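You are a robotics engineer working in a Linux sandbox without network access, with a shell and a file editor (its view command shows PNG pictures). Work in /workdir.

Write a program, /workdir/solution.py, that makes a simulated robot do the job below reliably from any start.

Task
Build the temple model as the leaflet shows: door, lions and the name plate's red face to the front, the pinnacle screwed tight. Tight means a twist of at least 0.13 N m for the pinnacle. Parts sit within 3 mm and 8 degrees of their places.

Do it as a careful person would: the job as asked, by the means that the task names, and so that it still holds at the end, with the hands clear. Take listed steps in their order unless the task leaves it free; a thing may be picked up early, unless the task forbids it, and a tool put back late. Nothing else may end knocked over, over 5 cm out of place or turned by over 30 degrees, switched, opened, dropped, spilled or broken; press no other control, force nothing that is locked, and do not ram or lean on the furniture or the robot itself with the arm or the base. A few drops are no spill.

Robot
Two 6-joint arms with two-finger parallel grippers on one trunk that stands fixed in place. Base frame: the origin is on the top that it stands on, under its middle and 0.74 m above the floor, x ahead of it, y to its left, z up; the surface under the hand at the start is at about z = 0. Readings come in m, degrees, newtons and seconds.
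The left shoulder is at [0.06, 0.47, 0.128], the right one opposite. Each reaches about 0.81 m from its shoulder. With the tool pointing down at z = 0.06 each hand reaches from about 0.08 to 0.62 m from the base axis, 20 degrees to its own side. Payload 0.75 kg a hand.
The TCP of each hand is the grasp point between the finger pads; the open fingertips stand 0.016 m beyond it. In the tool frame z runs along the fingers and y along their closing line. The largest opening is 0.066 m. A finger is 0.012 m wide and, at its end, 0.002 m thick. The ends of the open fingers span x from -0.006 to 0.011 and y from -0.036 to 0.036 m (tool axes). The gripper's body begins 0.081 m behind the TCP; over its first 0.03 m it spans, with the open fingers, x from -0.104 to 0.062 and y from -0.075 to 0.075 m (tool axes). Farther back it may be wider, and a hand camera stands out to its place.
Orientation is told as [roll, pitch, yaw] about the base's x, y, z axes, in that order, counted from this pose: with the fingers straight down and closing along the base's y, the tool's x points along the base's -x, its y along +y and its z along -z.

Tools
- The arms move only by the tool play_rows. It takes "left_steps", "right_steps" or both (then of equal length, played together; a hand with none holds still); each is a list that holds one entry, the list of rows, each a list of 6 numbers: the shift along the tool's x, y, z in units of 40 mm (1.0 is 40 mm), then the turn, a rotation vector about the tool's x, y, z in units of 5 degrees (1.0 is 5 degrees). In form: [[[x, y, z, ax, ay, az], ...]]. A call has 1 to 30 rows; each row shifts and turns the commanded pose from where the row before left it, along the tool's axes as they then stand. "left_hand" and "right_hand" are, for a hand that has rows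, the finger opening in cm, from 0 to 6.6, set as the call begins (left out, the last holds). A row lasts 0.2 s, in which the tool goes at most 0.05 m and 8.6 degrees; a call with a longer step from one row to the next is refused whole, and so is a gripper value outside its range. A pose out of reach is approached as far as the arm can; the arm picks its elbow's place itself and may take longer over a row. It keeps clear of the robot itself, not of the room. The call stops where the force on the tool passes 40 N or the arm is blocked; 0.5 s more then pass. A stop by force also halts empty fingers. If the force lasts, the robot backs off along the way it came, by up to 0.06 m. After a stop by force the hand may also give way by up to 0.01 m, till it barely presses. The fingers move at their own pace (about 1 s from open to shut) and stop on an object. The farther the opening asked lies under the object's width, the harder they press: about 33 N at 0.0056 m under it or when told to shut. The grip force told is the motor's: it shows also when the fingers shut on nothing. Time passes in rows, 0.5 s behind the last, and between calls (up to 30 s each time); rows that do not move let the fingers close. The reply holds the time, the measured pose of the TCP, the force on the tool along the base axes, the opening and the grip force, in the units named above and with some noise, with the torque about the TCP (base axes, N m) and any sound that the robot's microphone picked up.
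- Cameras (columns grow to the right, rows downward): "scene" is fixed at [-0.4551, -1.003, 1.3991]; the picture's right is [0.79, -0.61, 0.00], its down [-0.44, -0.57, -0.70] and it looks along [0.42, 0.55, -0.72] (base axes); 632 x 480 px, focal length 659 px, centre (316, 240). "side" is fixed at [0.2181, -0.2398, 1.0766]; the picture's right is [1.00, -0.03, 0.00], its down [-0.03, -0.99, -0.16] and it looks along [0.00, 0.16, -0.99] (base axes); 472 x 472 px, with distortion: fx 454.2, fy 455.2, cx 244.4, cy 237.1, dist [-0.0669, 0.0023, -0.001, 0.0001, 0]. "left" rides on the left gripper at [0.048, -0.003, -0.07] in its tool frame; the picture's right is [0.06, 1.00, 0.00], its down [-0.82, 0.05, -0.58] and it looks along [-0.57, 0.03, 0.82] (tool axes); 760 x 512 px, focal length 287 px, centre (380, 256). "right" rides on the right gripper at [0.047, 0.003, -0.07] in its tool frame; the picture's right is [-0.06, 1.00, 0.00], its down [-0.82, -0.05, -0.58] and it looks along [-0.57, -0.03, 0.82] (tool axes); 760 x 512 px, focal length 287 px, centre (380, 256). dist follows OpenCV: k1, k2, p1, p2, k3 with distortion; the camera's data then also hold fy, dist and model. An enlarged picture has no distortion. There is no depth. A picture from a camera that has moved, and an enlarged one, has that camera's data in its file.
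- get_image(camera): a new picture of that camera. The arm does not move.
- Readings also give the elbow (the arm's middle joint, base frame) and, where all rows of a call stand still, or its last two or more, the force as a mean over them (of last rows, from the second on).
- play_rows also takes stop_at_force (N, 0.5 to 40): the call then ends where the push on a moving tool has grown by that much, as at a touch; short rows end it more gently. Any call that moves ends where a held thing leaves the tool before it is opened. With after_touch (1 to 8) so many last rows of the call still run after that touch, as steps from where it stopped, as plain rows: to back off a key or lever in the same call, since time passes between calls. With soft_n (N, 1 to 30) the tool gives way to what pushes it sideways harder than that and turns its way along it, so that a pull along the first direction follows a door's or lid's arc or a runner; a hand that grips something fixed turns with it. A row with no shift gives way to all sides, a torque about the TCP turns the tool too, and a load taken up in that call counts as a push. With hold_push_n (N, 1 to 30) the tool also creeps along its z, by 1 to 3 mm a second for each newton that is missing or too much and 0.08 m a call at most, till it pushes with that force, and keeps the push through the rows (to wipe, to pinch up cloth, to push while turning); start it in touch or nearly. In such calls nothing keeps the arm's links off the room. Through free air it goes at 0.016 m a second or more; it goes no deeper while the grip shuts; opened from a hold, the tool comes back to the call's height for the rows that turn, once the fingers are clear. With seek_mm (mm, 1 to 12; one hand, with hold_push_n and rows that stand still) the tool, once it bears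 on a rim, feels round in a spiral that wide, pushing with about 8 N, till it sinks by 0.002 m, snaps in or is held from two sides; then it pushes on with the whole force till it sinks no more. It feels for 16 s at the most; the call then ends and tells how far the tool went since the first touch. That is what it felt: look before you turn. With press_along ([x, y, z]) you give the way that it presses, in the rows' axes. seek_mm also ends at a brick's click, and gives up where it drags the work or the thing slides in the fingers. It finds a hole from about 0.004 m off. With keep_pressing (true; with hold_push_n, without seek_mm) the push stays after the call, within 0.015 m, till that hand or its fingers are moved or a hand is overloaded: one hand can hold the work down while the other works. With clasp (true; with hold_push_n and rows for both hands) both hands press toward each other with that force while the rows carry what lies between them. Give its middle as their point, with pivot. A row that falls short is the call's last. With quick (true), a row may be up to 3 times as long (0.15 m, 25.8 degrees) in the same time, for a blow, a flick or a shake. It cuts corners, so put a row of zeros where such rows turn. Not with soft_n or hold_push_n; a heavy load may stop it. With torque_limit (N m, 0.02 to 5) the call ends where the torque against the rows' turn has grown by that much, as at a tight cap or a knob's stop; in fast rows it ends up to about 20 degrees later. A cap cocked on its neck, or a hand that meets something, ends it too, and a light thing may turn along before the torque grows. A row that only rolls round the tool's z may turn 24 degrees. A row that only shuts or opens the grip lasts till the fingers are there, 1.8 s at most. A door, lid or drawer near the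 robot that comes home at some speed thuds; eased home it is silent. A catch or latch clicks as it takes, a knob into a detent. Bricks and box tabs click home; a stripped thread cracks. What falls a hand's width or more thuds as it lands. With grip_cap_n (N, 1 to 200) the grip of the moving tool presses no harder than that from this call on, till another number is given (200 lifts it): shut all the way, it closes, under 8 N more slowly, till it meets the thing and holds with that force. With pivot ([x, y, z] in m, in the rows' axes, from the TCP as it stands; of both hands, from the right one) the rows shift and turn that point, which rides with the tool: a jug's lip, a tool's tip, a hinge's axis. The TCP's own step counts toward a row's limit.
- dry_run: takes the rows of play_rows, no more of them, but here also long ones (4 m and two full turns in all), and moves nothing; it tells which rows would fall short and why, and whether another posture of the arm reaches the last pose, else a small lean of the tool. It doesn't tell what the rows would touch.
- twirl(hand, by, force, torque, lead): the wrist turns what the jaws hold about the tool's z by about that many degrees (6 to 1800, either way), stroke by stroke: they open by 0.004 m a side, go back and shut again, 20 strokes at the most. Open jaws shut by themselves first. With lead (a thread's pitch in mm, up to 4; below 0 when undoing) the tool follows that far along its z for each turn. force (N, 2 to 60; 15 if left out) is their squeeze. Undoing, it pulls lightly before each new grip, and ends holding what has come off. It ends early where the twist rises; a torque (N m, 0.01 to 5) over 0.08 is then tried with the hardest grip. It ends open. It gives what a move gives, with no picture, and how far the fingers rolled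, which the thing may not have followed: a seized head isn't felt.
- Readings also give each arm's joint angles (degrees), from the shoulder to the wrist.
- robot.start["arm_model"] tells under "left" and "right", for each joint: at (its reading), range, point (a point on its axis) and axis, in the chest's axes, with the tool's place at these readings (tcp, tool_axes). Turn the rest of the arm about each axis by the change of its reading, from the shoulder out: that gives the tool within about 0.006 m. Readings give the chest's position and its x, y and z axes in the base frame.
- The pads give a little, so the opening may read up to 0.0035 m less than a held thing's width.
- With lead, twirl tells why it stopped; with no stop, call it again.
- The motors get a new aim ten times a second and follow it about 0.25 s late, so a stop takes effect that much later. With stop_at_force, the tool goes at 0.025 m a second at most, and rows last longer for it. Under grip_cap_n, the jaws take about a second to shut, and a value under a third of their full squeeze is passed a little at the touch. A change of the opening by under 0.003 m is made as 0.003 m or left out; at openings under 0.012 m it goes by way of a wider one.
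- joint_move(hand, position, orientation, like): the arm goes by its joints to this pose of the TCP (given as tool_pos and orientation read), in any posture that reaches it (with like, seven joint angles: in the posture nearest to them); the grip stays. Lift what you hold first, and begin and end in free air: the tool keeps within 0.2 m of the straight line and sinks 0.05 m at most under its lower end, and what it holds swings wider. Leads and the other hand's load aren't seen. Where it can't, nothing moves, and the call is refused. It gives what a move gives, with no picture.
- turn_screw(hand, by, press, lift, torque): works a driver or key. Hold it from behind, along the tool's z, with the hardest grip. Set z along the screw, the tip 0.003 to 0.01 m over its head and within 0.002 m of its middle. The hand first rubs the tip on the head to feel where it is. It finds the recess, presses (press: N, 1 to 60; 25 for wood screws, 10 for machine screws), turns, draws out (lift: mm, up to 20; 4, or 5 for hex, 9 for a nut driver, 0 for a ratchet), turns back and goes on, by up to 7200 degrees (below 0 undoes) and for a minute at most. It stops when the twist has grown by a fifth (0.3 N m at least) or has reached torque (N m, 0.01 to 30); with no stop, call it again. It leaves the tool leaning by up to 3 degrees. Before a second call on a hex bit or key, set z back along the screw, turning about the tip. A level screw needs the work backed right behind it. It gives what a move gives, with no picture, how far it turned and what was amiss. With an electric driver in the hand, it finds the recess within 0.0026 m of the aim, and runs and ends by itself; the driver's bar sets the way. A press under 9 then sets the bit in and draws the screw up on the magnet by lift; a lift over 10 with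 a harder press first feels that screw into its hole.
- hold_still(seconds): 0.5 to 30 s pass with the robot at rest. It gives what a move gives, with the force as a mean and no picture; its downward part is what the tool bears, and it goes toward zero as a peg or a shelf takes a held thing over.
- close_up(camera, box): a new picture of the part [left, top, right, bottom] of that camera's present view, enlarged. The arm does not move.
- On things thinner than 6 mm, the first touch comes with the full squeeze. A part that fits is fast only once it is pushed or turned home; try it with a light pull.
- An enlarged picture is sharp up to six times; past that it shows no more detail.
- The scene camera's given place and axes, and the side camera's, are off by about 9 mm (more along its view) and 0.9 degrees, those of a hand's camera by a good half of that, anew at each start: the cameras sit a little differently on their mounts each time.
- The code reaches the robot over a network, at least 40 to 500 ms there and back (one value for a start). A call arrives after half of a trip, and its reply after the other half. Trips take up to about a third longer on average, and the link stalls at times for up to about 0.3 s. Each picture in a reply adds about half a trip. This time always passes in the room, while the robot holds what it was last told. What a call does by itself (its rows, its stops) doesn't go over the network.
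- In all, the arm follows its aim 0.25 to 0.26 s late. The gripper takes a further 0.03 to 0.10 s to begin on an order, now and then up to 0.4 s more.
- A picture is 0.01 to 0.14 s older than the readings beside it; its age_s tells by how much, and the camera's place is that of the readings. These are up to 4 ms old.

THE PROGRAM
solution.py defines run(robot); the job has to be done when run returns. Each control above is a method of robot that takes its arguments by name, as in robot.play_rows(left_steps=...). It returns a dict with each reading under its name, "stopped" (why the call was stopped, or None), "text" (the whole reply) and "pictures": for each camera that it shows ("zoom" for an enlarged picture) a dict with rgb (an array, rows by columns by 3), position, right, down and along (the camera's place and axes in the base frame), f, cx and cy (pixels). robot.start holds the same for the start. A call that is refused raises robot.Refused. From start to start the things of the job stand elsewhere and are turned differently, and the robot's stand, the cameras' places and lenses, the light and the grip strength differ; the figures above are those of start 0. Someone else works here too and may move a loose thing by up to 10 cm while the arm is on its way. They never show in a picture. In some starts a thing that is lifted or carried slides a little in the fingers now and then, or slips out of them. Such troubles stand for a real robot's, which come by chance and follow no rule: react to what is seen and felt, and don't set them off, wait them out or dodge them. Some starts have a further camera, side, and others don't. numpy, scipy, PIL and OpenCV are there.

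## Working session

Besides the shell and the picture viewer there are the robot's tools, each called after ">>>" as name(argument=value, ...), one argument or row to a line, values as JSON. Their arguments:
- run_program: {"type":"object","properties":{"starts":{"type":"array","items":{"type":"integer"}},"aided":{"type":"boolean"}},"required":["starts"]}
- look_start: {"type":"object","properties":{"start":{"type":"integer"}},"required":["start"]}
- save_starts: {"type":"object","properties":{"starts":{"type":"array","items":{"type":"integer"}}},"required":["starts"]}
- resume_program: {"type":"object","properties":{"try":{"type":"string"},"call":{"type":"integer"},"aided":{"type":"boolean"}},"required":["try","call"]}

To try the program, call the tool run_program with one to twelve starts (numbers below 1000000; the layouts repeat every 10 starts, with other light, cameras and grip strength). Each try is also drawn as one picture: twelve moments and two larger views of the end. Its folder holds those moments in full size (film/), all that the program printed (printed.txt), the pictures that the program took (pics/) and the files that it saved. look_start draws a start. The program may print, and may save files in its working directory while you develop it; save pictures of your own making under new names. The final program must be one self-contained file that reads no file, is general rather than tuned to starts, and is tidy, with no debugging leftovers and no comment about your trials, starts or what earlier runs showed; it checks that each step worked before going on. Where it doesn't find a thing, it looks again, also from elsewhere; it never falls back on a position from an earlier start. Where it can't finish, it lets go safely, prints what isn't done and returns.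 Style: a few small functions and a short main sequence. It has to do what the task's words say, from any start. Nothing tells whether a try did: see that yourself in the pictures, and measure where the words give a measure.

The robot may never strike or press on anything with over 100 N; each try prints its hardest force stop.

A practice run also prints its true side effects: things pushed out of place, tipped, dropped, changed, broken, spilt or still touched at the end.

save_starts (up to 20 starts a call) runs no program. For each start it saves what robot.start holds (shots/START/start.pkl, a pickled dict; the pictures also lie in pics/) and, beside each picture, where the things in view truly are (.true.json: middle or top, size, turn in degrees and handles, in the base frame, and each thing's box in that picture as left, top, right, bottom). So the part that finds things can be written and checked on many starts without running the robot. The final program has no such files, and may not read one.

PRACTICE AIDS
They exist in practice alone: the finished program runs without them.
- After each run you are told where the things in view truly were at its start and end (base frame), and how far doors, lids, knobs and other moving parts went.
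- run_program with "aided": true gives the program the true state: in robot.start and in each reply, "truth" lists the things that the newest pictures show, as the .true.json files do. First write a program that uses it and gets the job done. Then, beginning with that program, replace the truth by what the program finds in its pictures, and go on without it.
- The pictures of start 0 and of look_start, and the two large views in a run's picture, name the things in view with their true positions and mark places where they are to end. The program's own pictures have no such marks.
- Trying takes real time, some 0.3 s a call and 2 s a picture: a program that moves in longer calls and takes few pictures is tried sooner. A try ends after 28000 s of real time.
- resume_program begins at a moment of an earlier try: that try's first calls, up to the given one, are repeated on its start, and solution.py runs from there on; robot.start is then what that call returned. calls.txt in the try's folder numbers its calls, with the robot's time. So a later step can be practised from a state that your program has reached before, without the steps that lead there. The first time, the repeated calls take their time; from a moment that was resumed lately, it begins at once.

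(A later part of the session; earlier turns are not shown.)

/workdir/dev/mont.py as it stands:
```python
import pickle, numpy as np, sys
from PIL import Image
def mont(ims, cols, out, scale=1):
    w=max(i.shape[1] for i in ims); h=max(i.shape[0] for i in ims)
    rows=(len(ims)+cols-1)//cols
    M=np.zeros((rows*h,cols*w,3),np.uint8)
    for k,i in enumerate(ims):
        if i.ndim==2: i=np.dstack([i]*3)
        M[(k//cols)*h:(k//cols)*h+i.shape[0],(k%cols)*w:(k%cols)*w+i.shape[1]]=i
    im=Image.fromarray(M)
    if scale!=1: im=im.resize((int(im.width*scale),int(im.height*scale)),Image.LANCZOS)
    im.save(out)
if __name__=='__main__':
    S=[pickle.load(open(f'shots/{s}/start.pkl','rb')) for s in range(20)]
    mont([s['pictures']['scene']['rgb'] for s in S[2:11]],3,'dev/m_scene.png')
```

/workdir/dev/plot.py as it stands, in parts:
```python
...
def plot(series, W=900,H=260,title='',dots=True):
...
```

View /workdir/dev/m.png

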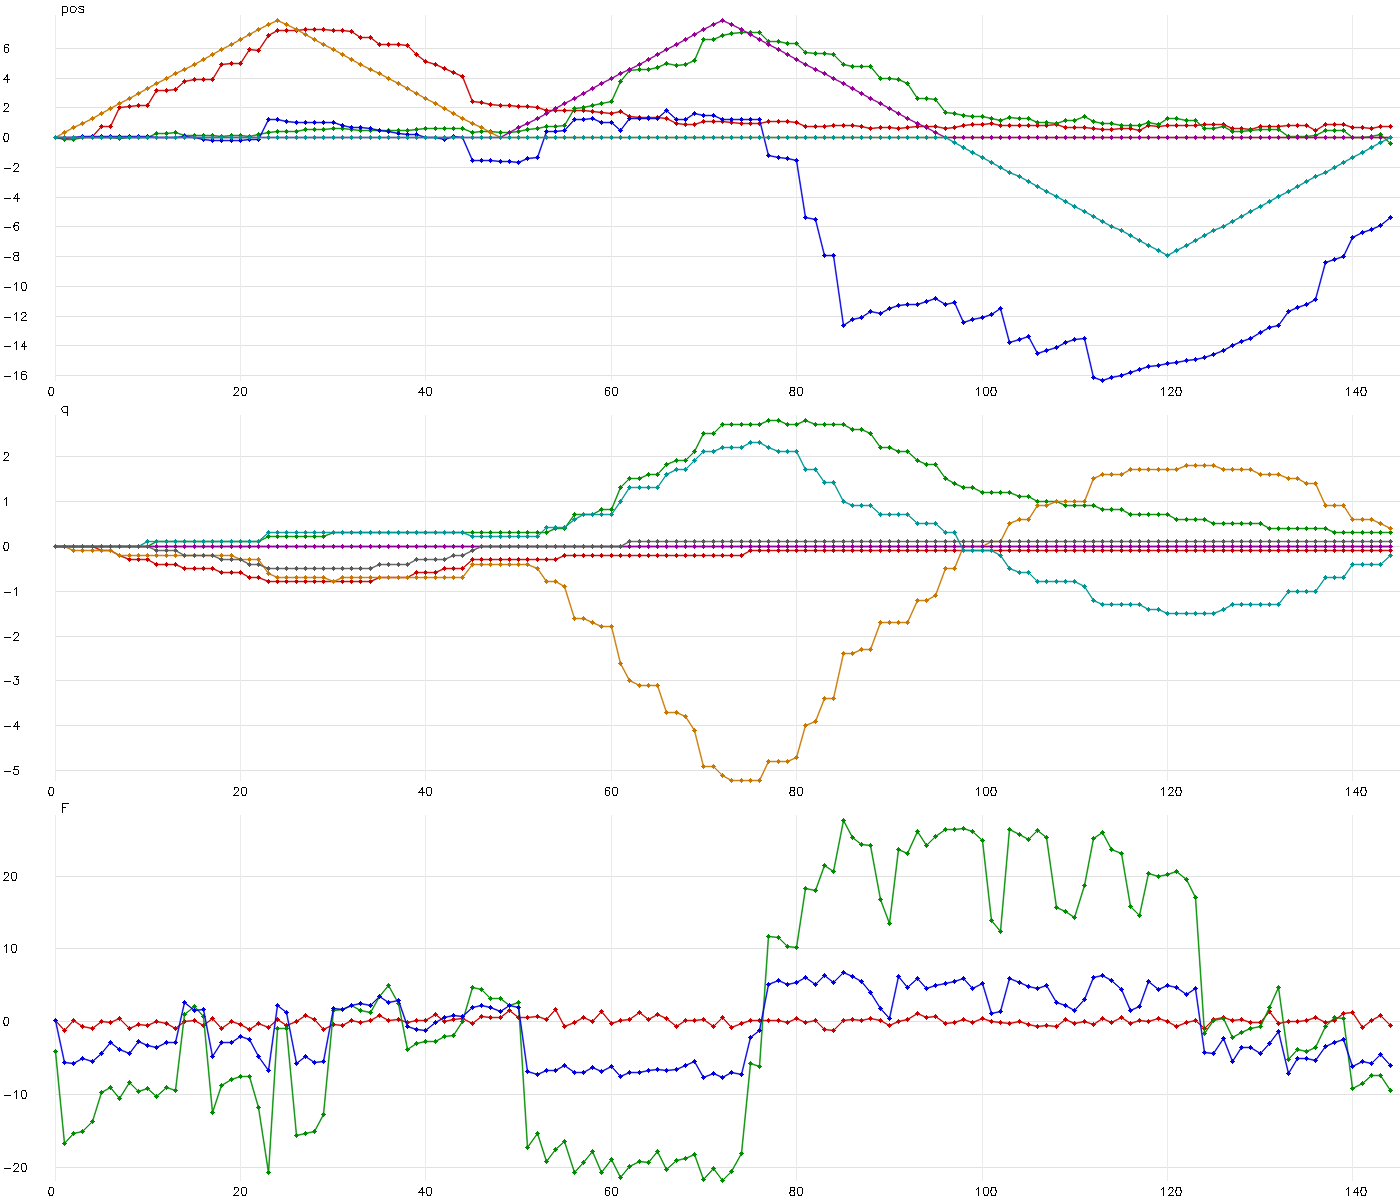

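```bash
cd /workdir; cat > dev/kin.py <<'E'
import numpy as np
from scipy.spatial.transform import Rotation as Rot
DOWN=np.diag([-1.,1,-1])
def pose(p,R):
    T=np.eye(4); T[:3,:3]=R; T[:3,3]=p; return T
def rpy(o): return Rot.from_euler('xyz',o,degrees=True).as_matrix()@DOWN
def rv(v): return Rot.from_rotvec(v).as_matrix()
def logr(R): return Rot.from_matrix(R).as_rotvec()
J6=[0,1,3,4,5,6]
class Kin:
    def __init__(s,m,chest=(0,0,0.128)):
        s.at=np.radians(np.array(m['at'])[J6]); s.pt=np.array(m['point'])[J6]+chest; a=np.array(m['axis'])[J6]; s.ax=a/np.linalg.norm(a,axis=1)[:,None]
        R=np.array(m['tool_axes']).T; u,_,v=np.linalg.svd(R); s.T0=pose(np.array(m['tcp'])+chest,u@v)
    def fk(s,q,jac=False):
        T=np.eye(4); A=[];P=[]
        for k in range(6):
            A.append(T[:3,:3]@s.ax[k]); P.append(T[:3,:3]@s.pt[k]+T[:3,3])
            R=rv(s.ax[k]*(q[k]-s.at[k])); T=T@pose(s.pt[k]-R@s.pt[k],R)
        T=T@s.T0
        if not jac: return T
        A=np.array(A);P=np.array(P)
        return T,np.vstack([np.cross(A,T[:3,3]-P).T,A.T]),P
    def ik(s,T,q):
        q=np.array(q,float)
        for _ in range(30):
            F,J,_=s.fk(q,True); e=np.r_[T[:3,3]-F[:3,3],logr(T[:3,:3]@F[:3,:3].T)]
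            if np.abs(e).max()<1e-7: break
            d=np.linalg.solve(J.T@J+1e-8*np.eye(6),J.T@e); q+=d*min(1,0.4/np.abs(d).max())
        return q
def row_T(r): return pose(np.array(r[:3])*0.04,rv(np.radians(np.array(r[3:])*5)))
E
cat > dev/a1.py <<'E'
import pickle,sys,numpy as np
sys.path.insert(0,'dev')
from plot import *; from mont import mont; from kin import *
np.set_printoptions(precision=3,suppress=True,linewidth=150)
am,L=pickle.load(open('runs/006_start1/log.pkl','rb'))
K=Kin(am['left'])
C=pose([0.28,0,0.2],DOWN); E=[];TAU=[];QC=[];QM=[];D=[]
for tag,R,r in L:
    if R:
        for x in R: C=C@row_T(x)
    q=np.radians(np.array(r['left_joint angles'])[J6]); T=pose(r['left_tool_pos'],rpy(r['left_orientation']))
    F,J,P=K.fk(q,True); D.append(np.r_[(F[:3,3]-T[:3,3])*1000,(P[2]-r['left_elbow'])*1000])
    qm=K.ik(T,q); qc=K.ik(C,q)
    TAU.append(J.T@np.r_[r['left_wrist_force'],r['left_torque']]); QC.append(np.degrees(qc)); QM.append(np.degrees(q))
D=np.array(D); print(D.mean(0),D.std(0))
QC,QM,TAU=map(np.array,(QC,QM,TAU))
ims=[]
for j in (0,1,2,4):
    ims.append(plot([QC[:,j]-QM[:,j],-TAU[:,j]/[0.75,4.6,4,1,0.65,1][j]],1400,300,f'j{j} cmd-meas (red), torque/kp (green)'))
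mont(ims,1,'dev/m.png')
E
python3 dev/a1.py
```

```text
[ 0.024  0.052  0.038  0.02  -0.011  0.038] [0.226 0.218 0.313 0.363 0.357 0.327]
```

View /workdir/dev/m.png

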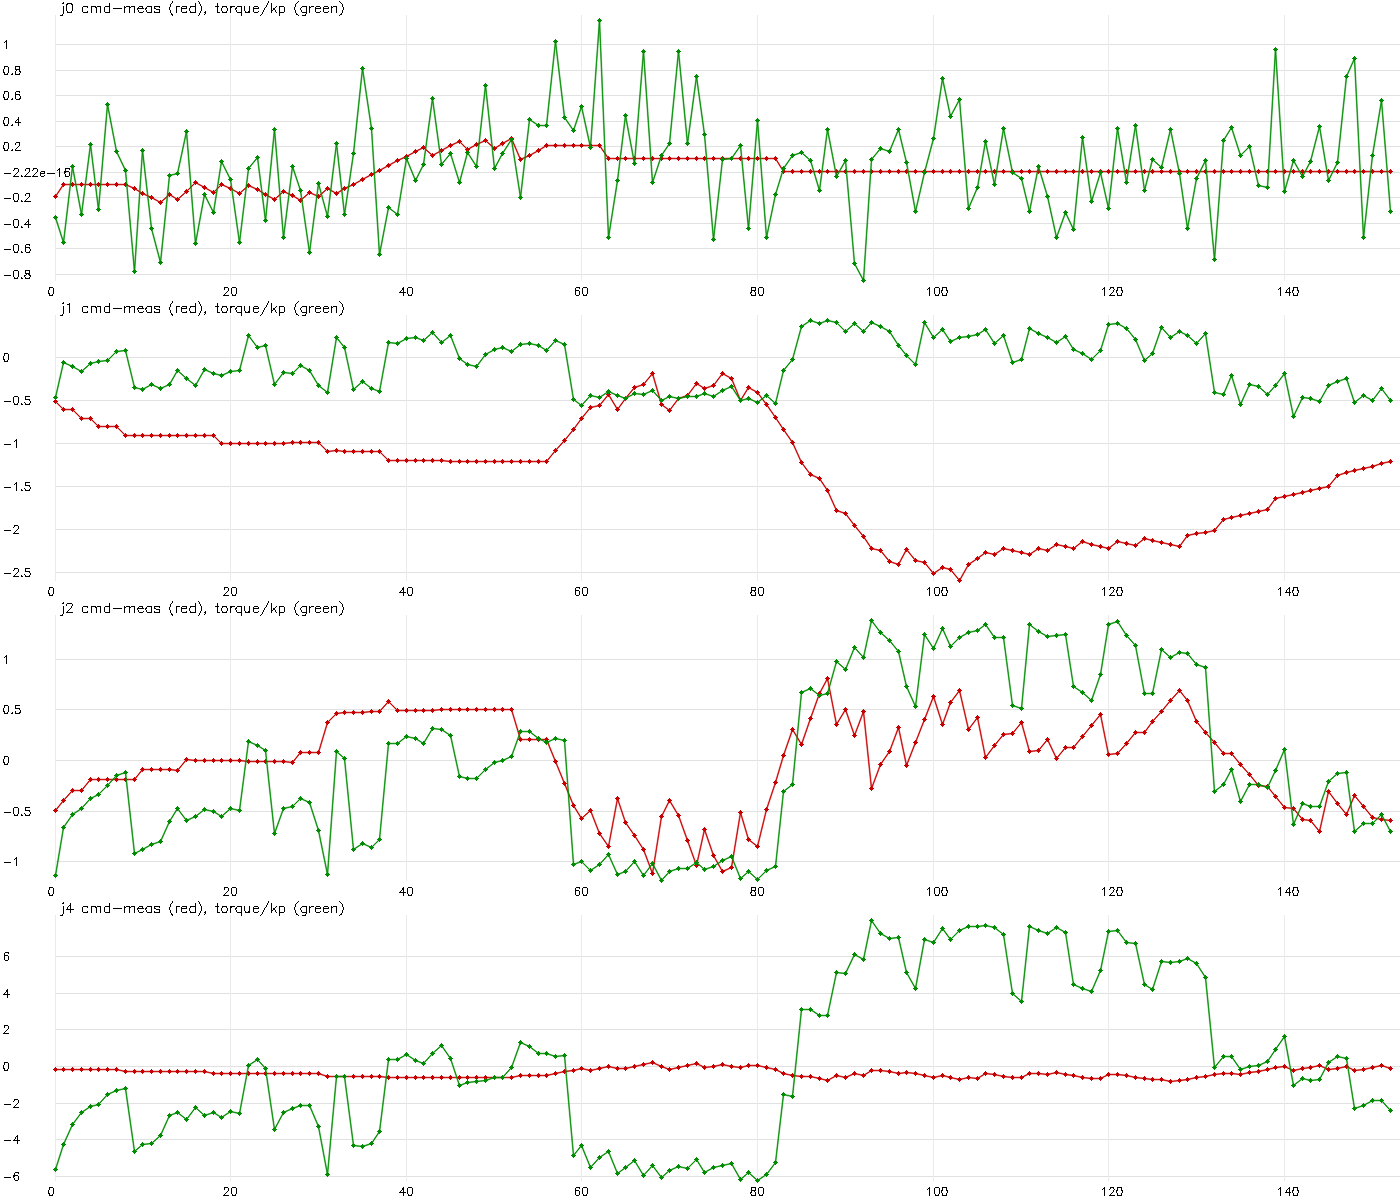

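```bash
cd /workdir; cat > solution.py <<'E'
import numpy as np, time, pickle, os
LOG=[]
def run(robot):
    def rows(tag,R):
        R=[[float(x) for x in q] for q in R]
        r=robot.play_rows(left_steps=[R],right_steps=[R]); LOG.append((tag,R,r)); return r
    robot.joint_move(hand='right',position=[0.40,-0.47,0.15],orientation=[0,0,0])
    r=robot.joint_move(hand='left',position=[0.28,0.0,0.12],orientation=[0,0,0])
    for k in range(1):
        LOG.append(('hold',None,robot.hold_still(seconds=20)))
    Z=[0]*6
    for mode in 'AB':
      for ax in (0,1):
        for sg,n in ((1,12),(-1,24),(1,12)):
            for k in range(n):
                a=np.zeros(6); a[ax]=sg*0.15/40
                if mode=='A': rows(f'{mode}{ax}',[a,Z,Z,Z])
                else: rows(f'{mode}{ax}',[a+[0,0,0,0,0,0.6],[0,0,0,0,0,-0.6],Z,Z,Z])
    pickle.dump((robot.start['arm_model'],LOG),open('log.pkl','wb'))
E
cat > dev/a1.py <<'E'
import pickle,sys,glob,numpy as np
sys.path.insert(0,'dev')
from plot import *; from mont import mont; from kin import *
am,L=pickle.load(open(sorted(glob.glob('runs/*/log.pkl'))[-1],'rb'))
ims=[]
for h in ('right','left'):
    P=np.array([r[h+'_tool_pos'] for _,_,r in L]); P=(P-P[0])*1000
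    C=np.cumsum([[0,0,0]]+[np.array(R[0][:3])*40*[-1,1,-1] for _,R,r in L[1:]],0)
    F=np.array([r[h+'_mean force'] for _,_,r in L])
    ims+=[plot([P[:,0],P[:,1],P[:,2],C[:,0],C[:,1]],1400,300,'pos '+h),plot(list(F.T),1400,300,'F')]
mont(ims,1,'dev/m.png')
E
```

```text
(no output)
```

>>> run_program(
  starts=[1],
)

```text
start 1: the program ran to its end; ended at 329 s after 195 calls; force stops 0; side effects: none; picture: runs/007_start1/film.png
truly, at the start (base frame, m): stair middle [0.326, 0.087, 0.025], turned -86.0 degrees; guardian lion middle [0.151, 0.063, 0.025], turned -149.0 degrees; guardian lion middle [0.256, 0.079, 0.025], turned -114.0 degrees; little stupa middle [0.479, 0.178, 0.025], turned -60.0 degrees; little stupa middle [0.491, 0.004, 0.025], turned -11.0 degrees; name plate middle [0.396, 0.136, 0.02], turned -107.0 degrees; ground storey middle [0.144, -0.125, 0.041], turned -5.0 degrees; large roof middle [0.254, -0.353, 0.015], turned 176.0 degrees; middle storey middle [0.403, 0.26, 0.03], turned 112.0 degrees; middle roof middle [0.391, -0.355, 0.013], turned -88.0 degrees; top storey middle [0.413, 0.048, 0.032], turned -62.0 degrees; small roof middle [0.553, -0.526, 0.013], turned 123.0 degrees; lotus ring middle [0.354, -0.47, 0.004], turned 103.0 degrees; pinnacle middle [0.303, -0.506, 0.009], turned 116.0 degrees; temple base middle [0.328, -0.15, 0.033], turned -90.0 degrees; leaflet middle [0.619, -0.23, 0.133], turned -90.0 degrees
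truly, at the end (base frame, m): stair middle [0.326, 0.087, 0.025], turned -86.0 degrees; guardian lion middle [0.151, 0.063, 0.025], turned -149.0 degrees; guardian lion middle [0.256, 0.079, 0.025], turned -114.0 degrees; little stupa middle [0.479, 0.178, 0.025], turned -60.0 degrees; little stupa middle [0.491, 0.004, 0.025], turned -11.0 degrees; name plate middle [0.396, 0.136, 0.02], turned -107.0 degrees; ground storey middle [0.144, -0.125, 0.041], turned -5.0 degrees; large roof middle [0.254, -0.353, 0.015], turned 176.0 degrees; middle storey middle [0.403, 0.26, 0.03], turned 112.0 degrees; middle roof middle [0.391, -0.355, 0.013], turned -88.0 degrees; top storey middle [0.413, 0.048, 0.032], turned -62.0 degrees; small roof middle [0.553, -0.526, 0.013], turned 123.0 degrees; lotus ring middle [0.354, -0.47, 0.004], turned 103.0 degrees; pinnacle middle [0.303, -0.506, 0.009], turned 116.0 degrees; temple base middle [0.328, -0.15, 0.033], turned -90.0 degrees; slotted block middle [0.396, 0.136, 0.007], turned -107.0 degrees
```

```bash
cd /workdir; python3 dev/a1.py
```

```text
(no output)
```

View /workdir/dev/m.png

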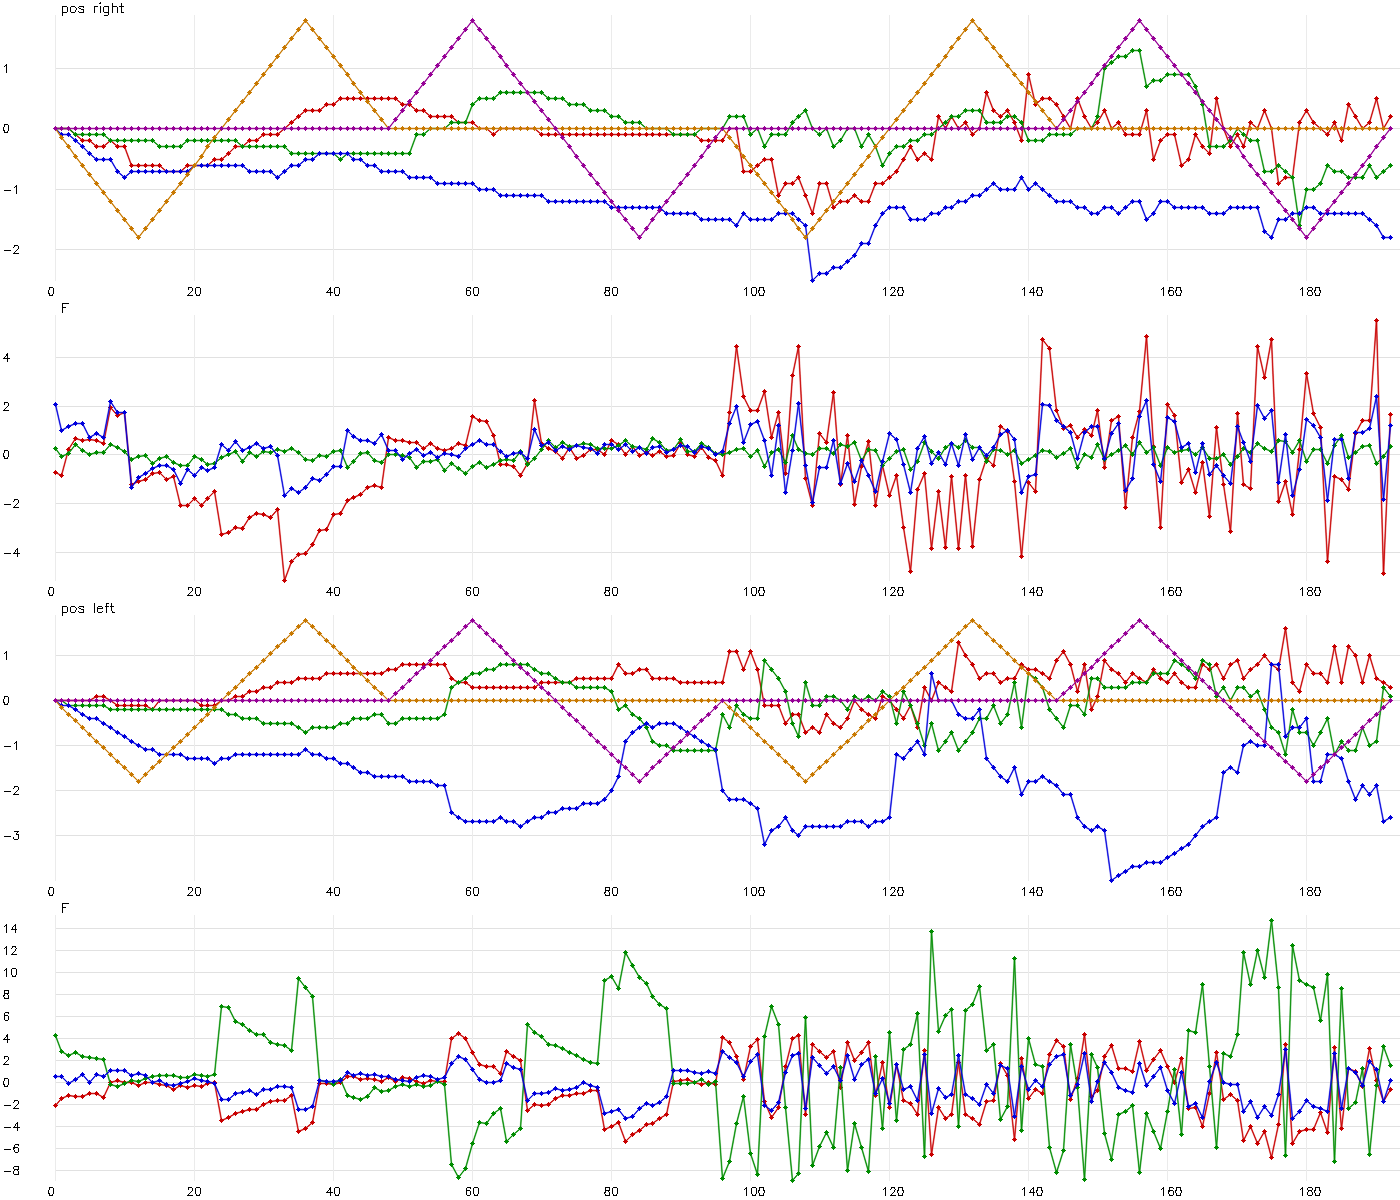

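```bash
cd /workdir; cat > solution.py <<'E'
import numpy as np, time, pickle, os, sys
sys.path.insert(0,'/workdir/dev')
from kin import *
LOG=[]
def run(robot):
    h='left'; K=Kin(robot.start['arm_model'][h]); q=K.at.copy()
    def jm(tag,T):
        nonlocal q
        q=K.ik(T,q); d=np.degrees(q)
        r=robot.joint_move(hand=h,position=[float(x) for x in T[:3,3]],orientation=[float(x) for x in Rot.from_matrix(T[:3,:3]@DOWN).as_euler('xyz',degrees=True)],like=[float(x) for x in np.insert(d,2,0)])
        r2=robot.hold_still(seconds=0.5)
        LOG.append((tag,T.copy(),r,r2))
    robot.joint_move(hand='right',position=[0.40,-0.47,0.15],orientation=[0,0,0])
    T=pose([0.28,0,0.12],DOWN); jm('0',T)
    robot.hold_still(seconds=25)
    for ax in (0,1):
        for sg,n in ((1,12),(-1,24),(1,12)):
            for k in range(n):
                T[ax,3]+=sg*0.00025; jm('a',T)
    pickle.dump((robot.start['arm_model'],LOG),open('log.pkl','wb'))
E
cat > dev/a1.py <<'E'
import pickle,sys,glob,numpy as np
sys.path.insert(0,'dev')
from plot import *; from mont import mont; from kin import *
am,L=pickle.load(open(sorted(glob.glob('runs/*/log.pkl'))[-1],'rb'))
L=L[1:]
h='left'
P=np.array([r[h+'_tool_pos'] for _,_,_,r in L]); P=(P-P[0])*1000
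C=np.array([T[:3,3] for _,T,_,_ in L]); C=(C-C[0])*1000
F=np.array([r[h+'_mean force'] for _,_,_,r in L])
print([l[2]['t'] for l in L[:4]],[l[3]['t'] for l in L[:4]])
mont([plot([P[:,0],P[:,1],P[:,2],C[:,0],C[:,1]],1400,300,'pos '+h),plot(list(F.T),1400,300,'F')],1,'dev/m.png')
E
```

```text
(no output)
```

>>> run_program(
  starts=[1],
)

```text
start 1: the program ran to its end; ended at 229 s after 196 calls; force stops 0; side effects: none; picture: runs/008_start1/film.png
truly, at the start (base frame, m): stair middle [0.326, 0.087, 0.025], turned -86.0 degrees; guardian lion middle [0.151, 0.063, 0.025], turned -149.0 degrees; guardian lion middle [0.256, 0.079, 0.025], turned -114.0 degrees; little stupa middle [0.479, 0.178, 0.025], turned -60.0 degrees; little stupa middle [0.491, 0.004, 0.025], turned -11.0 degrees; name plate middle [0.396, 0.136, 0.02], turned -107.0 degrees; ground storey middle [0.144, -0.125, 0.041], turned -5.0 degrees; large roof middle [0.254, -0.353, 0.015], turned 176.0 degrees; middle storey middle [0.403, 0.26, 0.03], turned 112.0 degrees; middle roof middle [0.391, -0.355, 0.013], turned -88.0 degrees; top storey middle [0.413, 0.048, 0.032], turned -62.0 degrees; small roof middle [0.553, -0.526, 0.013], turned 123.0 degrees; lotus ring middle [0.354, -0.47, 0.004], turned 103.0 degrees; pinnacle middle [0.303, -0.506, 0.009], turned 116.0 degrees; temple base middle [0.328, -0.15, 0.033], turned -90.0 degrees; leaflet middle [0.619, -0.23, 0.133], turned -90.0 degrees
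truly, at the end (base frame, m): stair middle [0.326, 0.087, 0.025], turned -86.0 degrees; guardian lion middle [0.151, 0.063, 0.025], turned -149.0 degrees; guardian lion middle [0.256, 0.079, 0.025], turned -114.0 degrees; little stupa middle [0.479, 0.178, 0.025], turned -60.0 degrees; little stupa middle [0.491, 0.004, 0.025], turned -11.0 degrees; name plate middle [0.396, 0.136, 0.02], turned -107.0 degrees; ground storey middle [0.144, -0.125, 0.041], turned -5.0 degrees; large roof middle [0.254, -0.353, 0.015], turned 176.0 degrees; middle storey middle [0.403, 0.26, 0.03], turned 112.0 degrees; middle roof middle [0.391, -0.355, 0.013], turned -88.0 degrees; top storey middle [0.413, 0.048, 0.032], turned -62.0 degrees; small roof middle [0.553, -0.526, 0.013], turned 123.0 degrees; lotus ring middle [0.354, -0.47, 0.004], turned 103.0 degrees; pinnacle middle [0.303, -0.506, 0.009], turned 116.0 degrees; temple base middle [0.328, -0.15, 0.033], turned -90.0 degrees; slotted block middle [0.396, 0.136, 0.007], turned -107.0 degrees
```

```bash
cd /workdir; python3 dev/a1.py
```

```text
[31.4, 33.5, 35.6, 37.7] [32.6, 34.7, 36.8, 38.9]
```

View /workdir/dev/m.png

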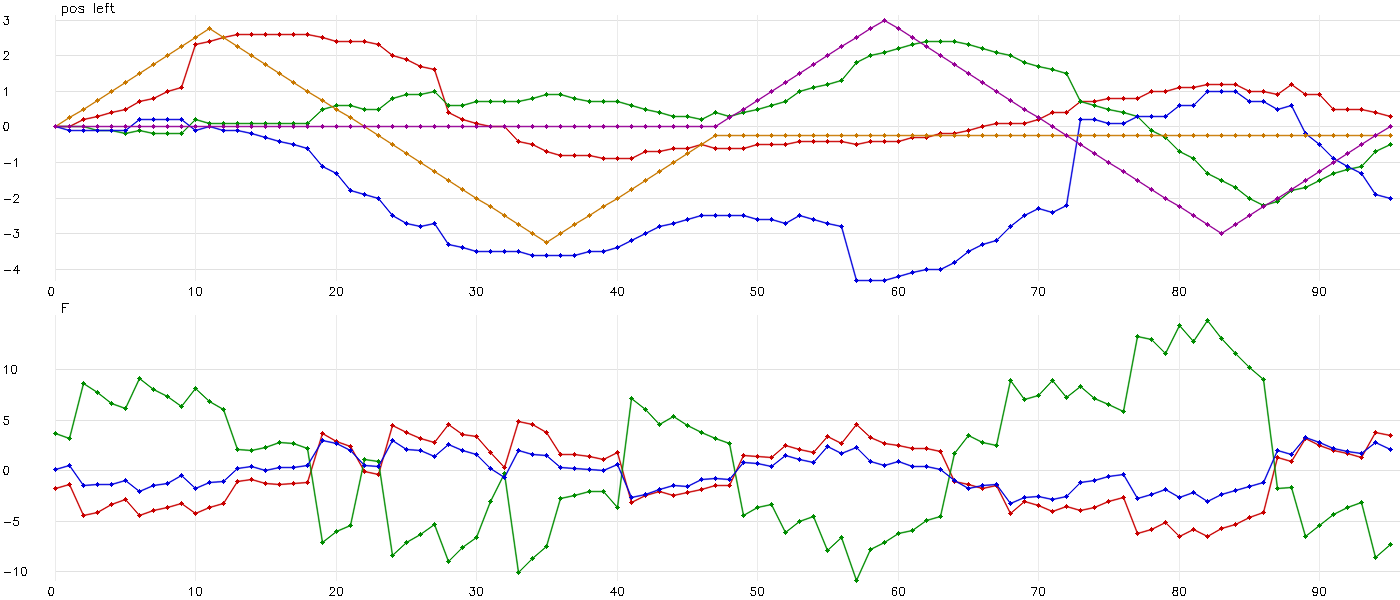

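```bash
cd /workdir; cat > solution.py <<'E'
import numpy as np, time, pickle, os, sys
sys.path.insert(0,'/workdir/dev')
from kin import *
LOG=[]
def proj(p,X):
    d=np.array(X)-p['position']; z=d@p['along']
    return p['cx']+p['f']*(d@p['right'])/z, p['cy']+p['f']*(d@p['down'])/z
def run(robot):
    KK={h:Kin(robot.start['arm_model'][h]) for h in('left','right')}
    lim=np.radians(np.array(robot.start['arm_model']['left']['range'])[J6])
    def jm(h,T):
        K=KK[h]; q=K.ik(T,K.at)
        if np.abs(K.fk(q)-T).max()>1e-3 or (q<lim[:,0]).any() or (q>lim[:,1]).any(): return None
        try:
            return robot.joint_move(hand=h,position=[float(x) for x in T[:3,3]],orientation=[float(x) for x in Rot.from_matrix(T[:3,:3]@DOWN).as_euler('xyz',degrees=True)],like=[float(x) for x in np.insert(np.degrees(q),2,0)])
        except robot.Refused as e: return None
    def view(h,name,P,az,el,dist,half):
        R=rv([0,0,np.radians(az)])@rv([0,-np.radians(90-el-15),0])@DOWN
        d=R@np.array([-np.sin(np.radians(15)),0,np.cos(np.radians(15))])
        T=pose(np.array(P)-d*dist-R@[0.048,0,-0.07],R)
        r=jm(h,T)
        if r is None: return
        r=robot.hold_still(seconds=0.5)
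        p=robot.get_image(camera=h)['pictures'][h]
        u,v=proj(p,P); w=max(63,half/dist*287*1.5+15); hh=w*512/760
        z=robot.close_up(camera=h,box=[int(max(0,u-w)),int(max(0,v-hh)),int(min(760,u+w)),int(min(512,v+hh))])['pictures']['zoom']
        LOG.append(dict(name=name,hand=h,P=P,az=az,el=el,r=r,pic=p,zoom=z,T=T))
    park={'left':pose([0.36,0.5,0.25],DOWN),'right':pose([0.36,-0.5,0.25],DOWN)}
    jm('right',park['right'])
    th=robot.start['truth']
    for h in('left','right'):
        for t in th:
            P=t['centre']
            if t['name']=='temple base':
                for az,el,d in((0,75,0.3),(0,55,0.3),(-60,60,0.3),(60,60,0.3),(-90,70,0.25),(90,70,0.25)):
                    view(h,t['name'],P,az,el,d,0.14)
                if h=='left':
                    for dy in(-0.06,0,0.06):
                        for el in (80,55): view(h,'pockets',[P[0]-0.07,P[1]+dy,0.015],0,el,0.16,0.04)
                continue
            if t['name']=='leaflet' or (h=='right')!=(t['name'].split()[-1] in('roof','ring','pinnacle')): continue
            for az,el in((0,75),(-70,50),(70,50),(0,42)):
                view(h,t['name'],P,az,el,0.2,max(t['size'])/2+0.005)
        jm(h,park[h])
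    for h in('left','right'):
        jm(h,pose([0.38,0.5 if h=='left' else -0.68,0.08],DOWN))
        for w in(6.6,5,3.5,2,0):
            r=robot.play_rows(**{h+'_steps':[[[0]*6]*8],h+'_hand':w})
            p=robot.get_image(camera=h)['pictures'][h]
            z=robot.close_up(camera=h,box=[250,130,510,305])['pictures']['zoom']
            LOG.append(dict(name='fingers',hand=h,r=r,pic=p,zoom=z))
        jm(h,park[h])
    pickle.dump((robot.start,LOG),open('log.pkl','wb'))
E
```

```text
(no output)
```

>>> run_program(
  starts=[1],
  aided=true,
)

```text
start 1: the program ran to its end; ended at 271 s after 265 calls; force stops 0; side effects: none; picture: runs/009_start1/film.png
truly, at the start (base frame, m): stair middle [0.326, 0.087, 0.025], turned -86.0 degrees; guardian lion middle [0.151, 0.063, 0.025], turned -149.0 degrees; guardian lion middle [0.256, 0.079, 0.025], turned -114.0 degrees; little stupa middle [0.479, 0.178, 0.025], turned -60.0 degrees; little stupa middle [0.491, 0.004, 0.025], turned -11.0 degrees; name plate middle [0.396, 0.136, 0.02], turned -107.0 degrees; ground storey middle [0.144, -0.125, 0.041], turned -5.0 degrees; large roof middle [0.254, -0.353, 0.015], turned 176.0 degrees; middle storey middle [0.403, 0.26, 0.03], turned 112.0 degrees; middle roof middle [0.391, -0.355, 0.013], turned -88.0 degrees; top storey middle [0.413, 0.048, 0.032], turned -62.0 degrees; small roof middle [0.553, -0.526, 0.013], turned 123.0 degrees; lotus ring middle [0.354, -0.47, 0.004], turned 103.0 degrees; pinnacle middle [0.303, -0.506, 0.009], turned 116.0 degrees; temple base middle [0.328, -0.15, 0.033], turned -90.0 degrees; leaflet middle [0.619, -0.23, 0.133], turned -90.0 degrees
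truly, at the end (base frame, m): stair middle [0.326, 0.087, 0.025], turned -86.0 degrees; guardian lion middle [0.151, 0.063, 0.025], turned -149.0 degrees; guardian lion middle [0.256, 0.079, 0.025], turned -114.0 degrees; little stupa middle [0.479, 0.178, 0.025], turned -60.0 degrees; little stupa middle [0.491, 0.004, 0.025], turned -11.0 degrees; name plate middle [0.396, 0.136, 0.02], turned -107.0 degrees; ground storey middle [0.144, -0.125, 0.041], turned -5.0 degrees; large roof middle [0.254, -0.353, 0.015], turned 176.0 degrees; middle storey middle [0.403, 0.26, 0.03], turned 112.0 degrees; middle roof middle [0.391, -0.355, 0.013], turned -88.0 degrees; top storey middle [0.413, 0.048, 0.032], turned -62.0 degrees; small roof middle [0.553, -0.526, 0.013], turned 123.0 degrees; lotus ring middle [0.354, -0.47, 0.004], turned 103.0 degrees; pinnacle middle [0.303, -0.506, 0.009], turned 116.0 degrees; timber offcut middle [0.66, 0.43, 0.018], turned -55.0 degrees; leaflet middle [0.619, -0.23, 0.133], turned -90.0 degrees
```

```bash
cd /workdir; cat > dev/a1.py <<'E'
import pickle,sys,glob,numpy as np,cv2
sys.path.insert(0,'dev')
from mont import mont
st,L=pickle.load(open('runs/009_start1/log.pkl','rb'))
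ims=[]
for i,l in enumerate(L):
    im=cv2.resize(l['zoom']['rgb'],(190,128),interpolation=cv2.INTER_AREA); cv2.putText(im,f"{i}",(2,14),0,0.5,(255,255,255),2); ims.append(im)
mont(ims,10,'dev/m.png')
E
python3 dev/a1.py
```

```text
(no output)
```

View /workdir/dev/m.png

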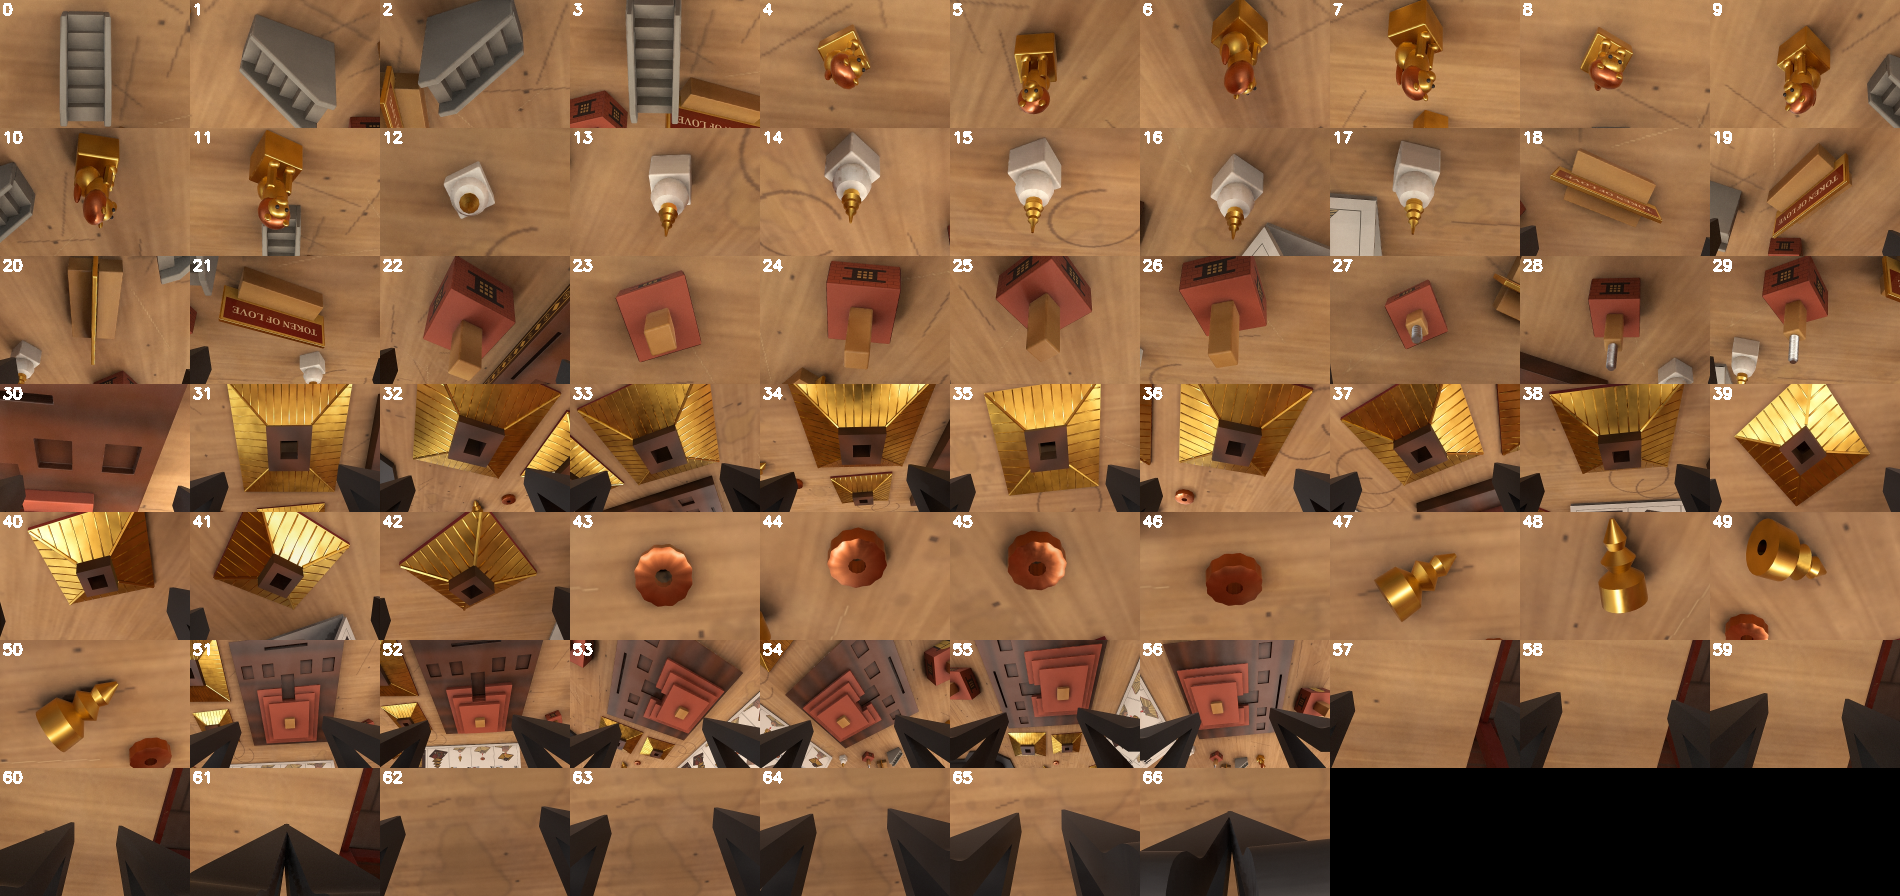

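```bash
cd /workdir; cat > dev/a1.py <<'E'
import pickle,sys,glob,numpy as np,cv2
sys.path.insert(0,'dev')
from mont import mont
st,L=pickle.load(open('runs/009_start1/log.pkl','rb'))
ims=[L[i]['zoom']['rgb'][::-1,::-1][20:512,190:570] for i in (5,6,7,10,11,15,29,44,48,49)]
mont(ims,5,'dev/m.png')
mont([L[i]['pic']['rgb'] for i in (57,61,62,65)],2,'dev/m2.png')
for i in range(57,67): print(L[i]['r'][L[i]['hand']+'_width'],end=' ')
E
python3 dev/a1.py
```

```text
0.066 0.05 0.035 0.02 0.0 0.066 0.05 0.035 0.02 0.0 
```

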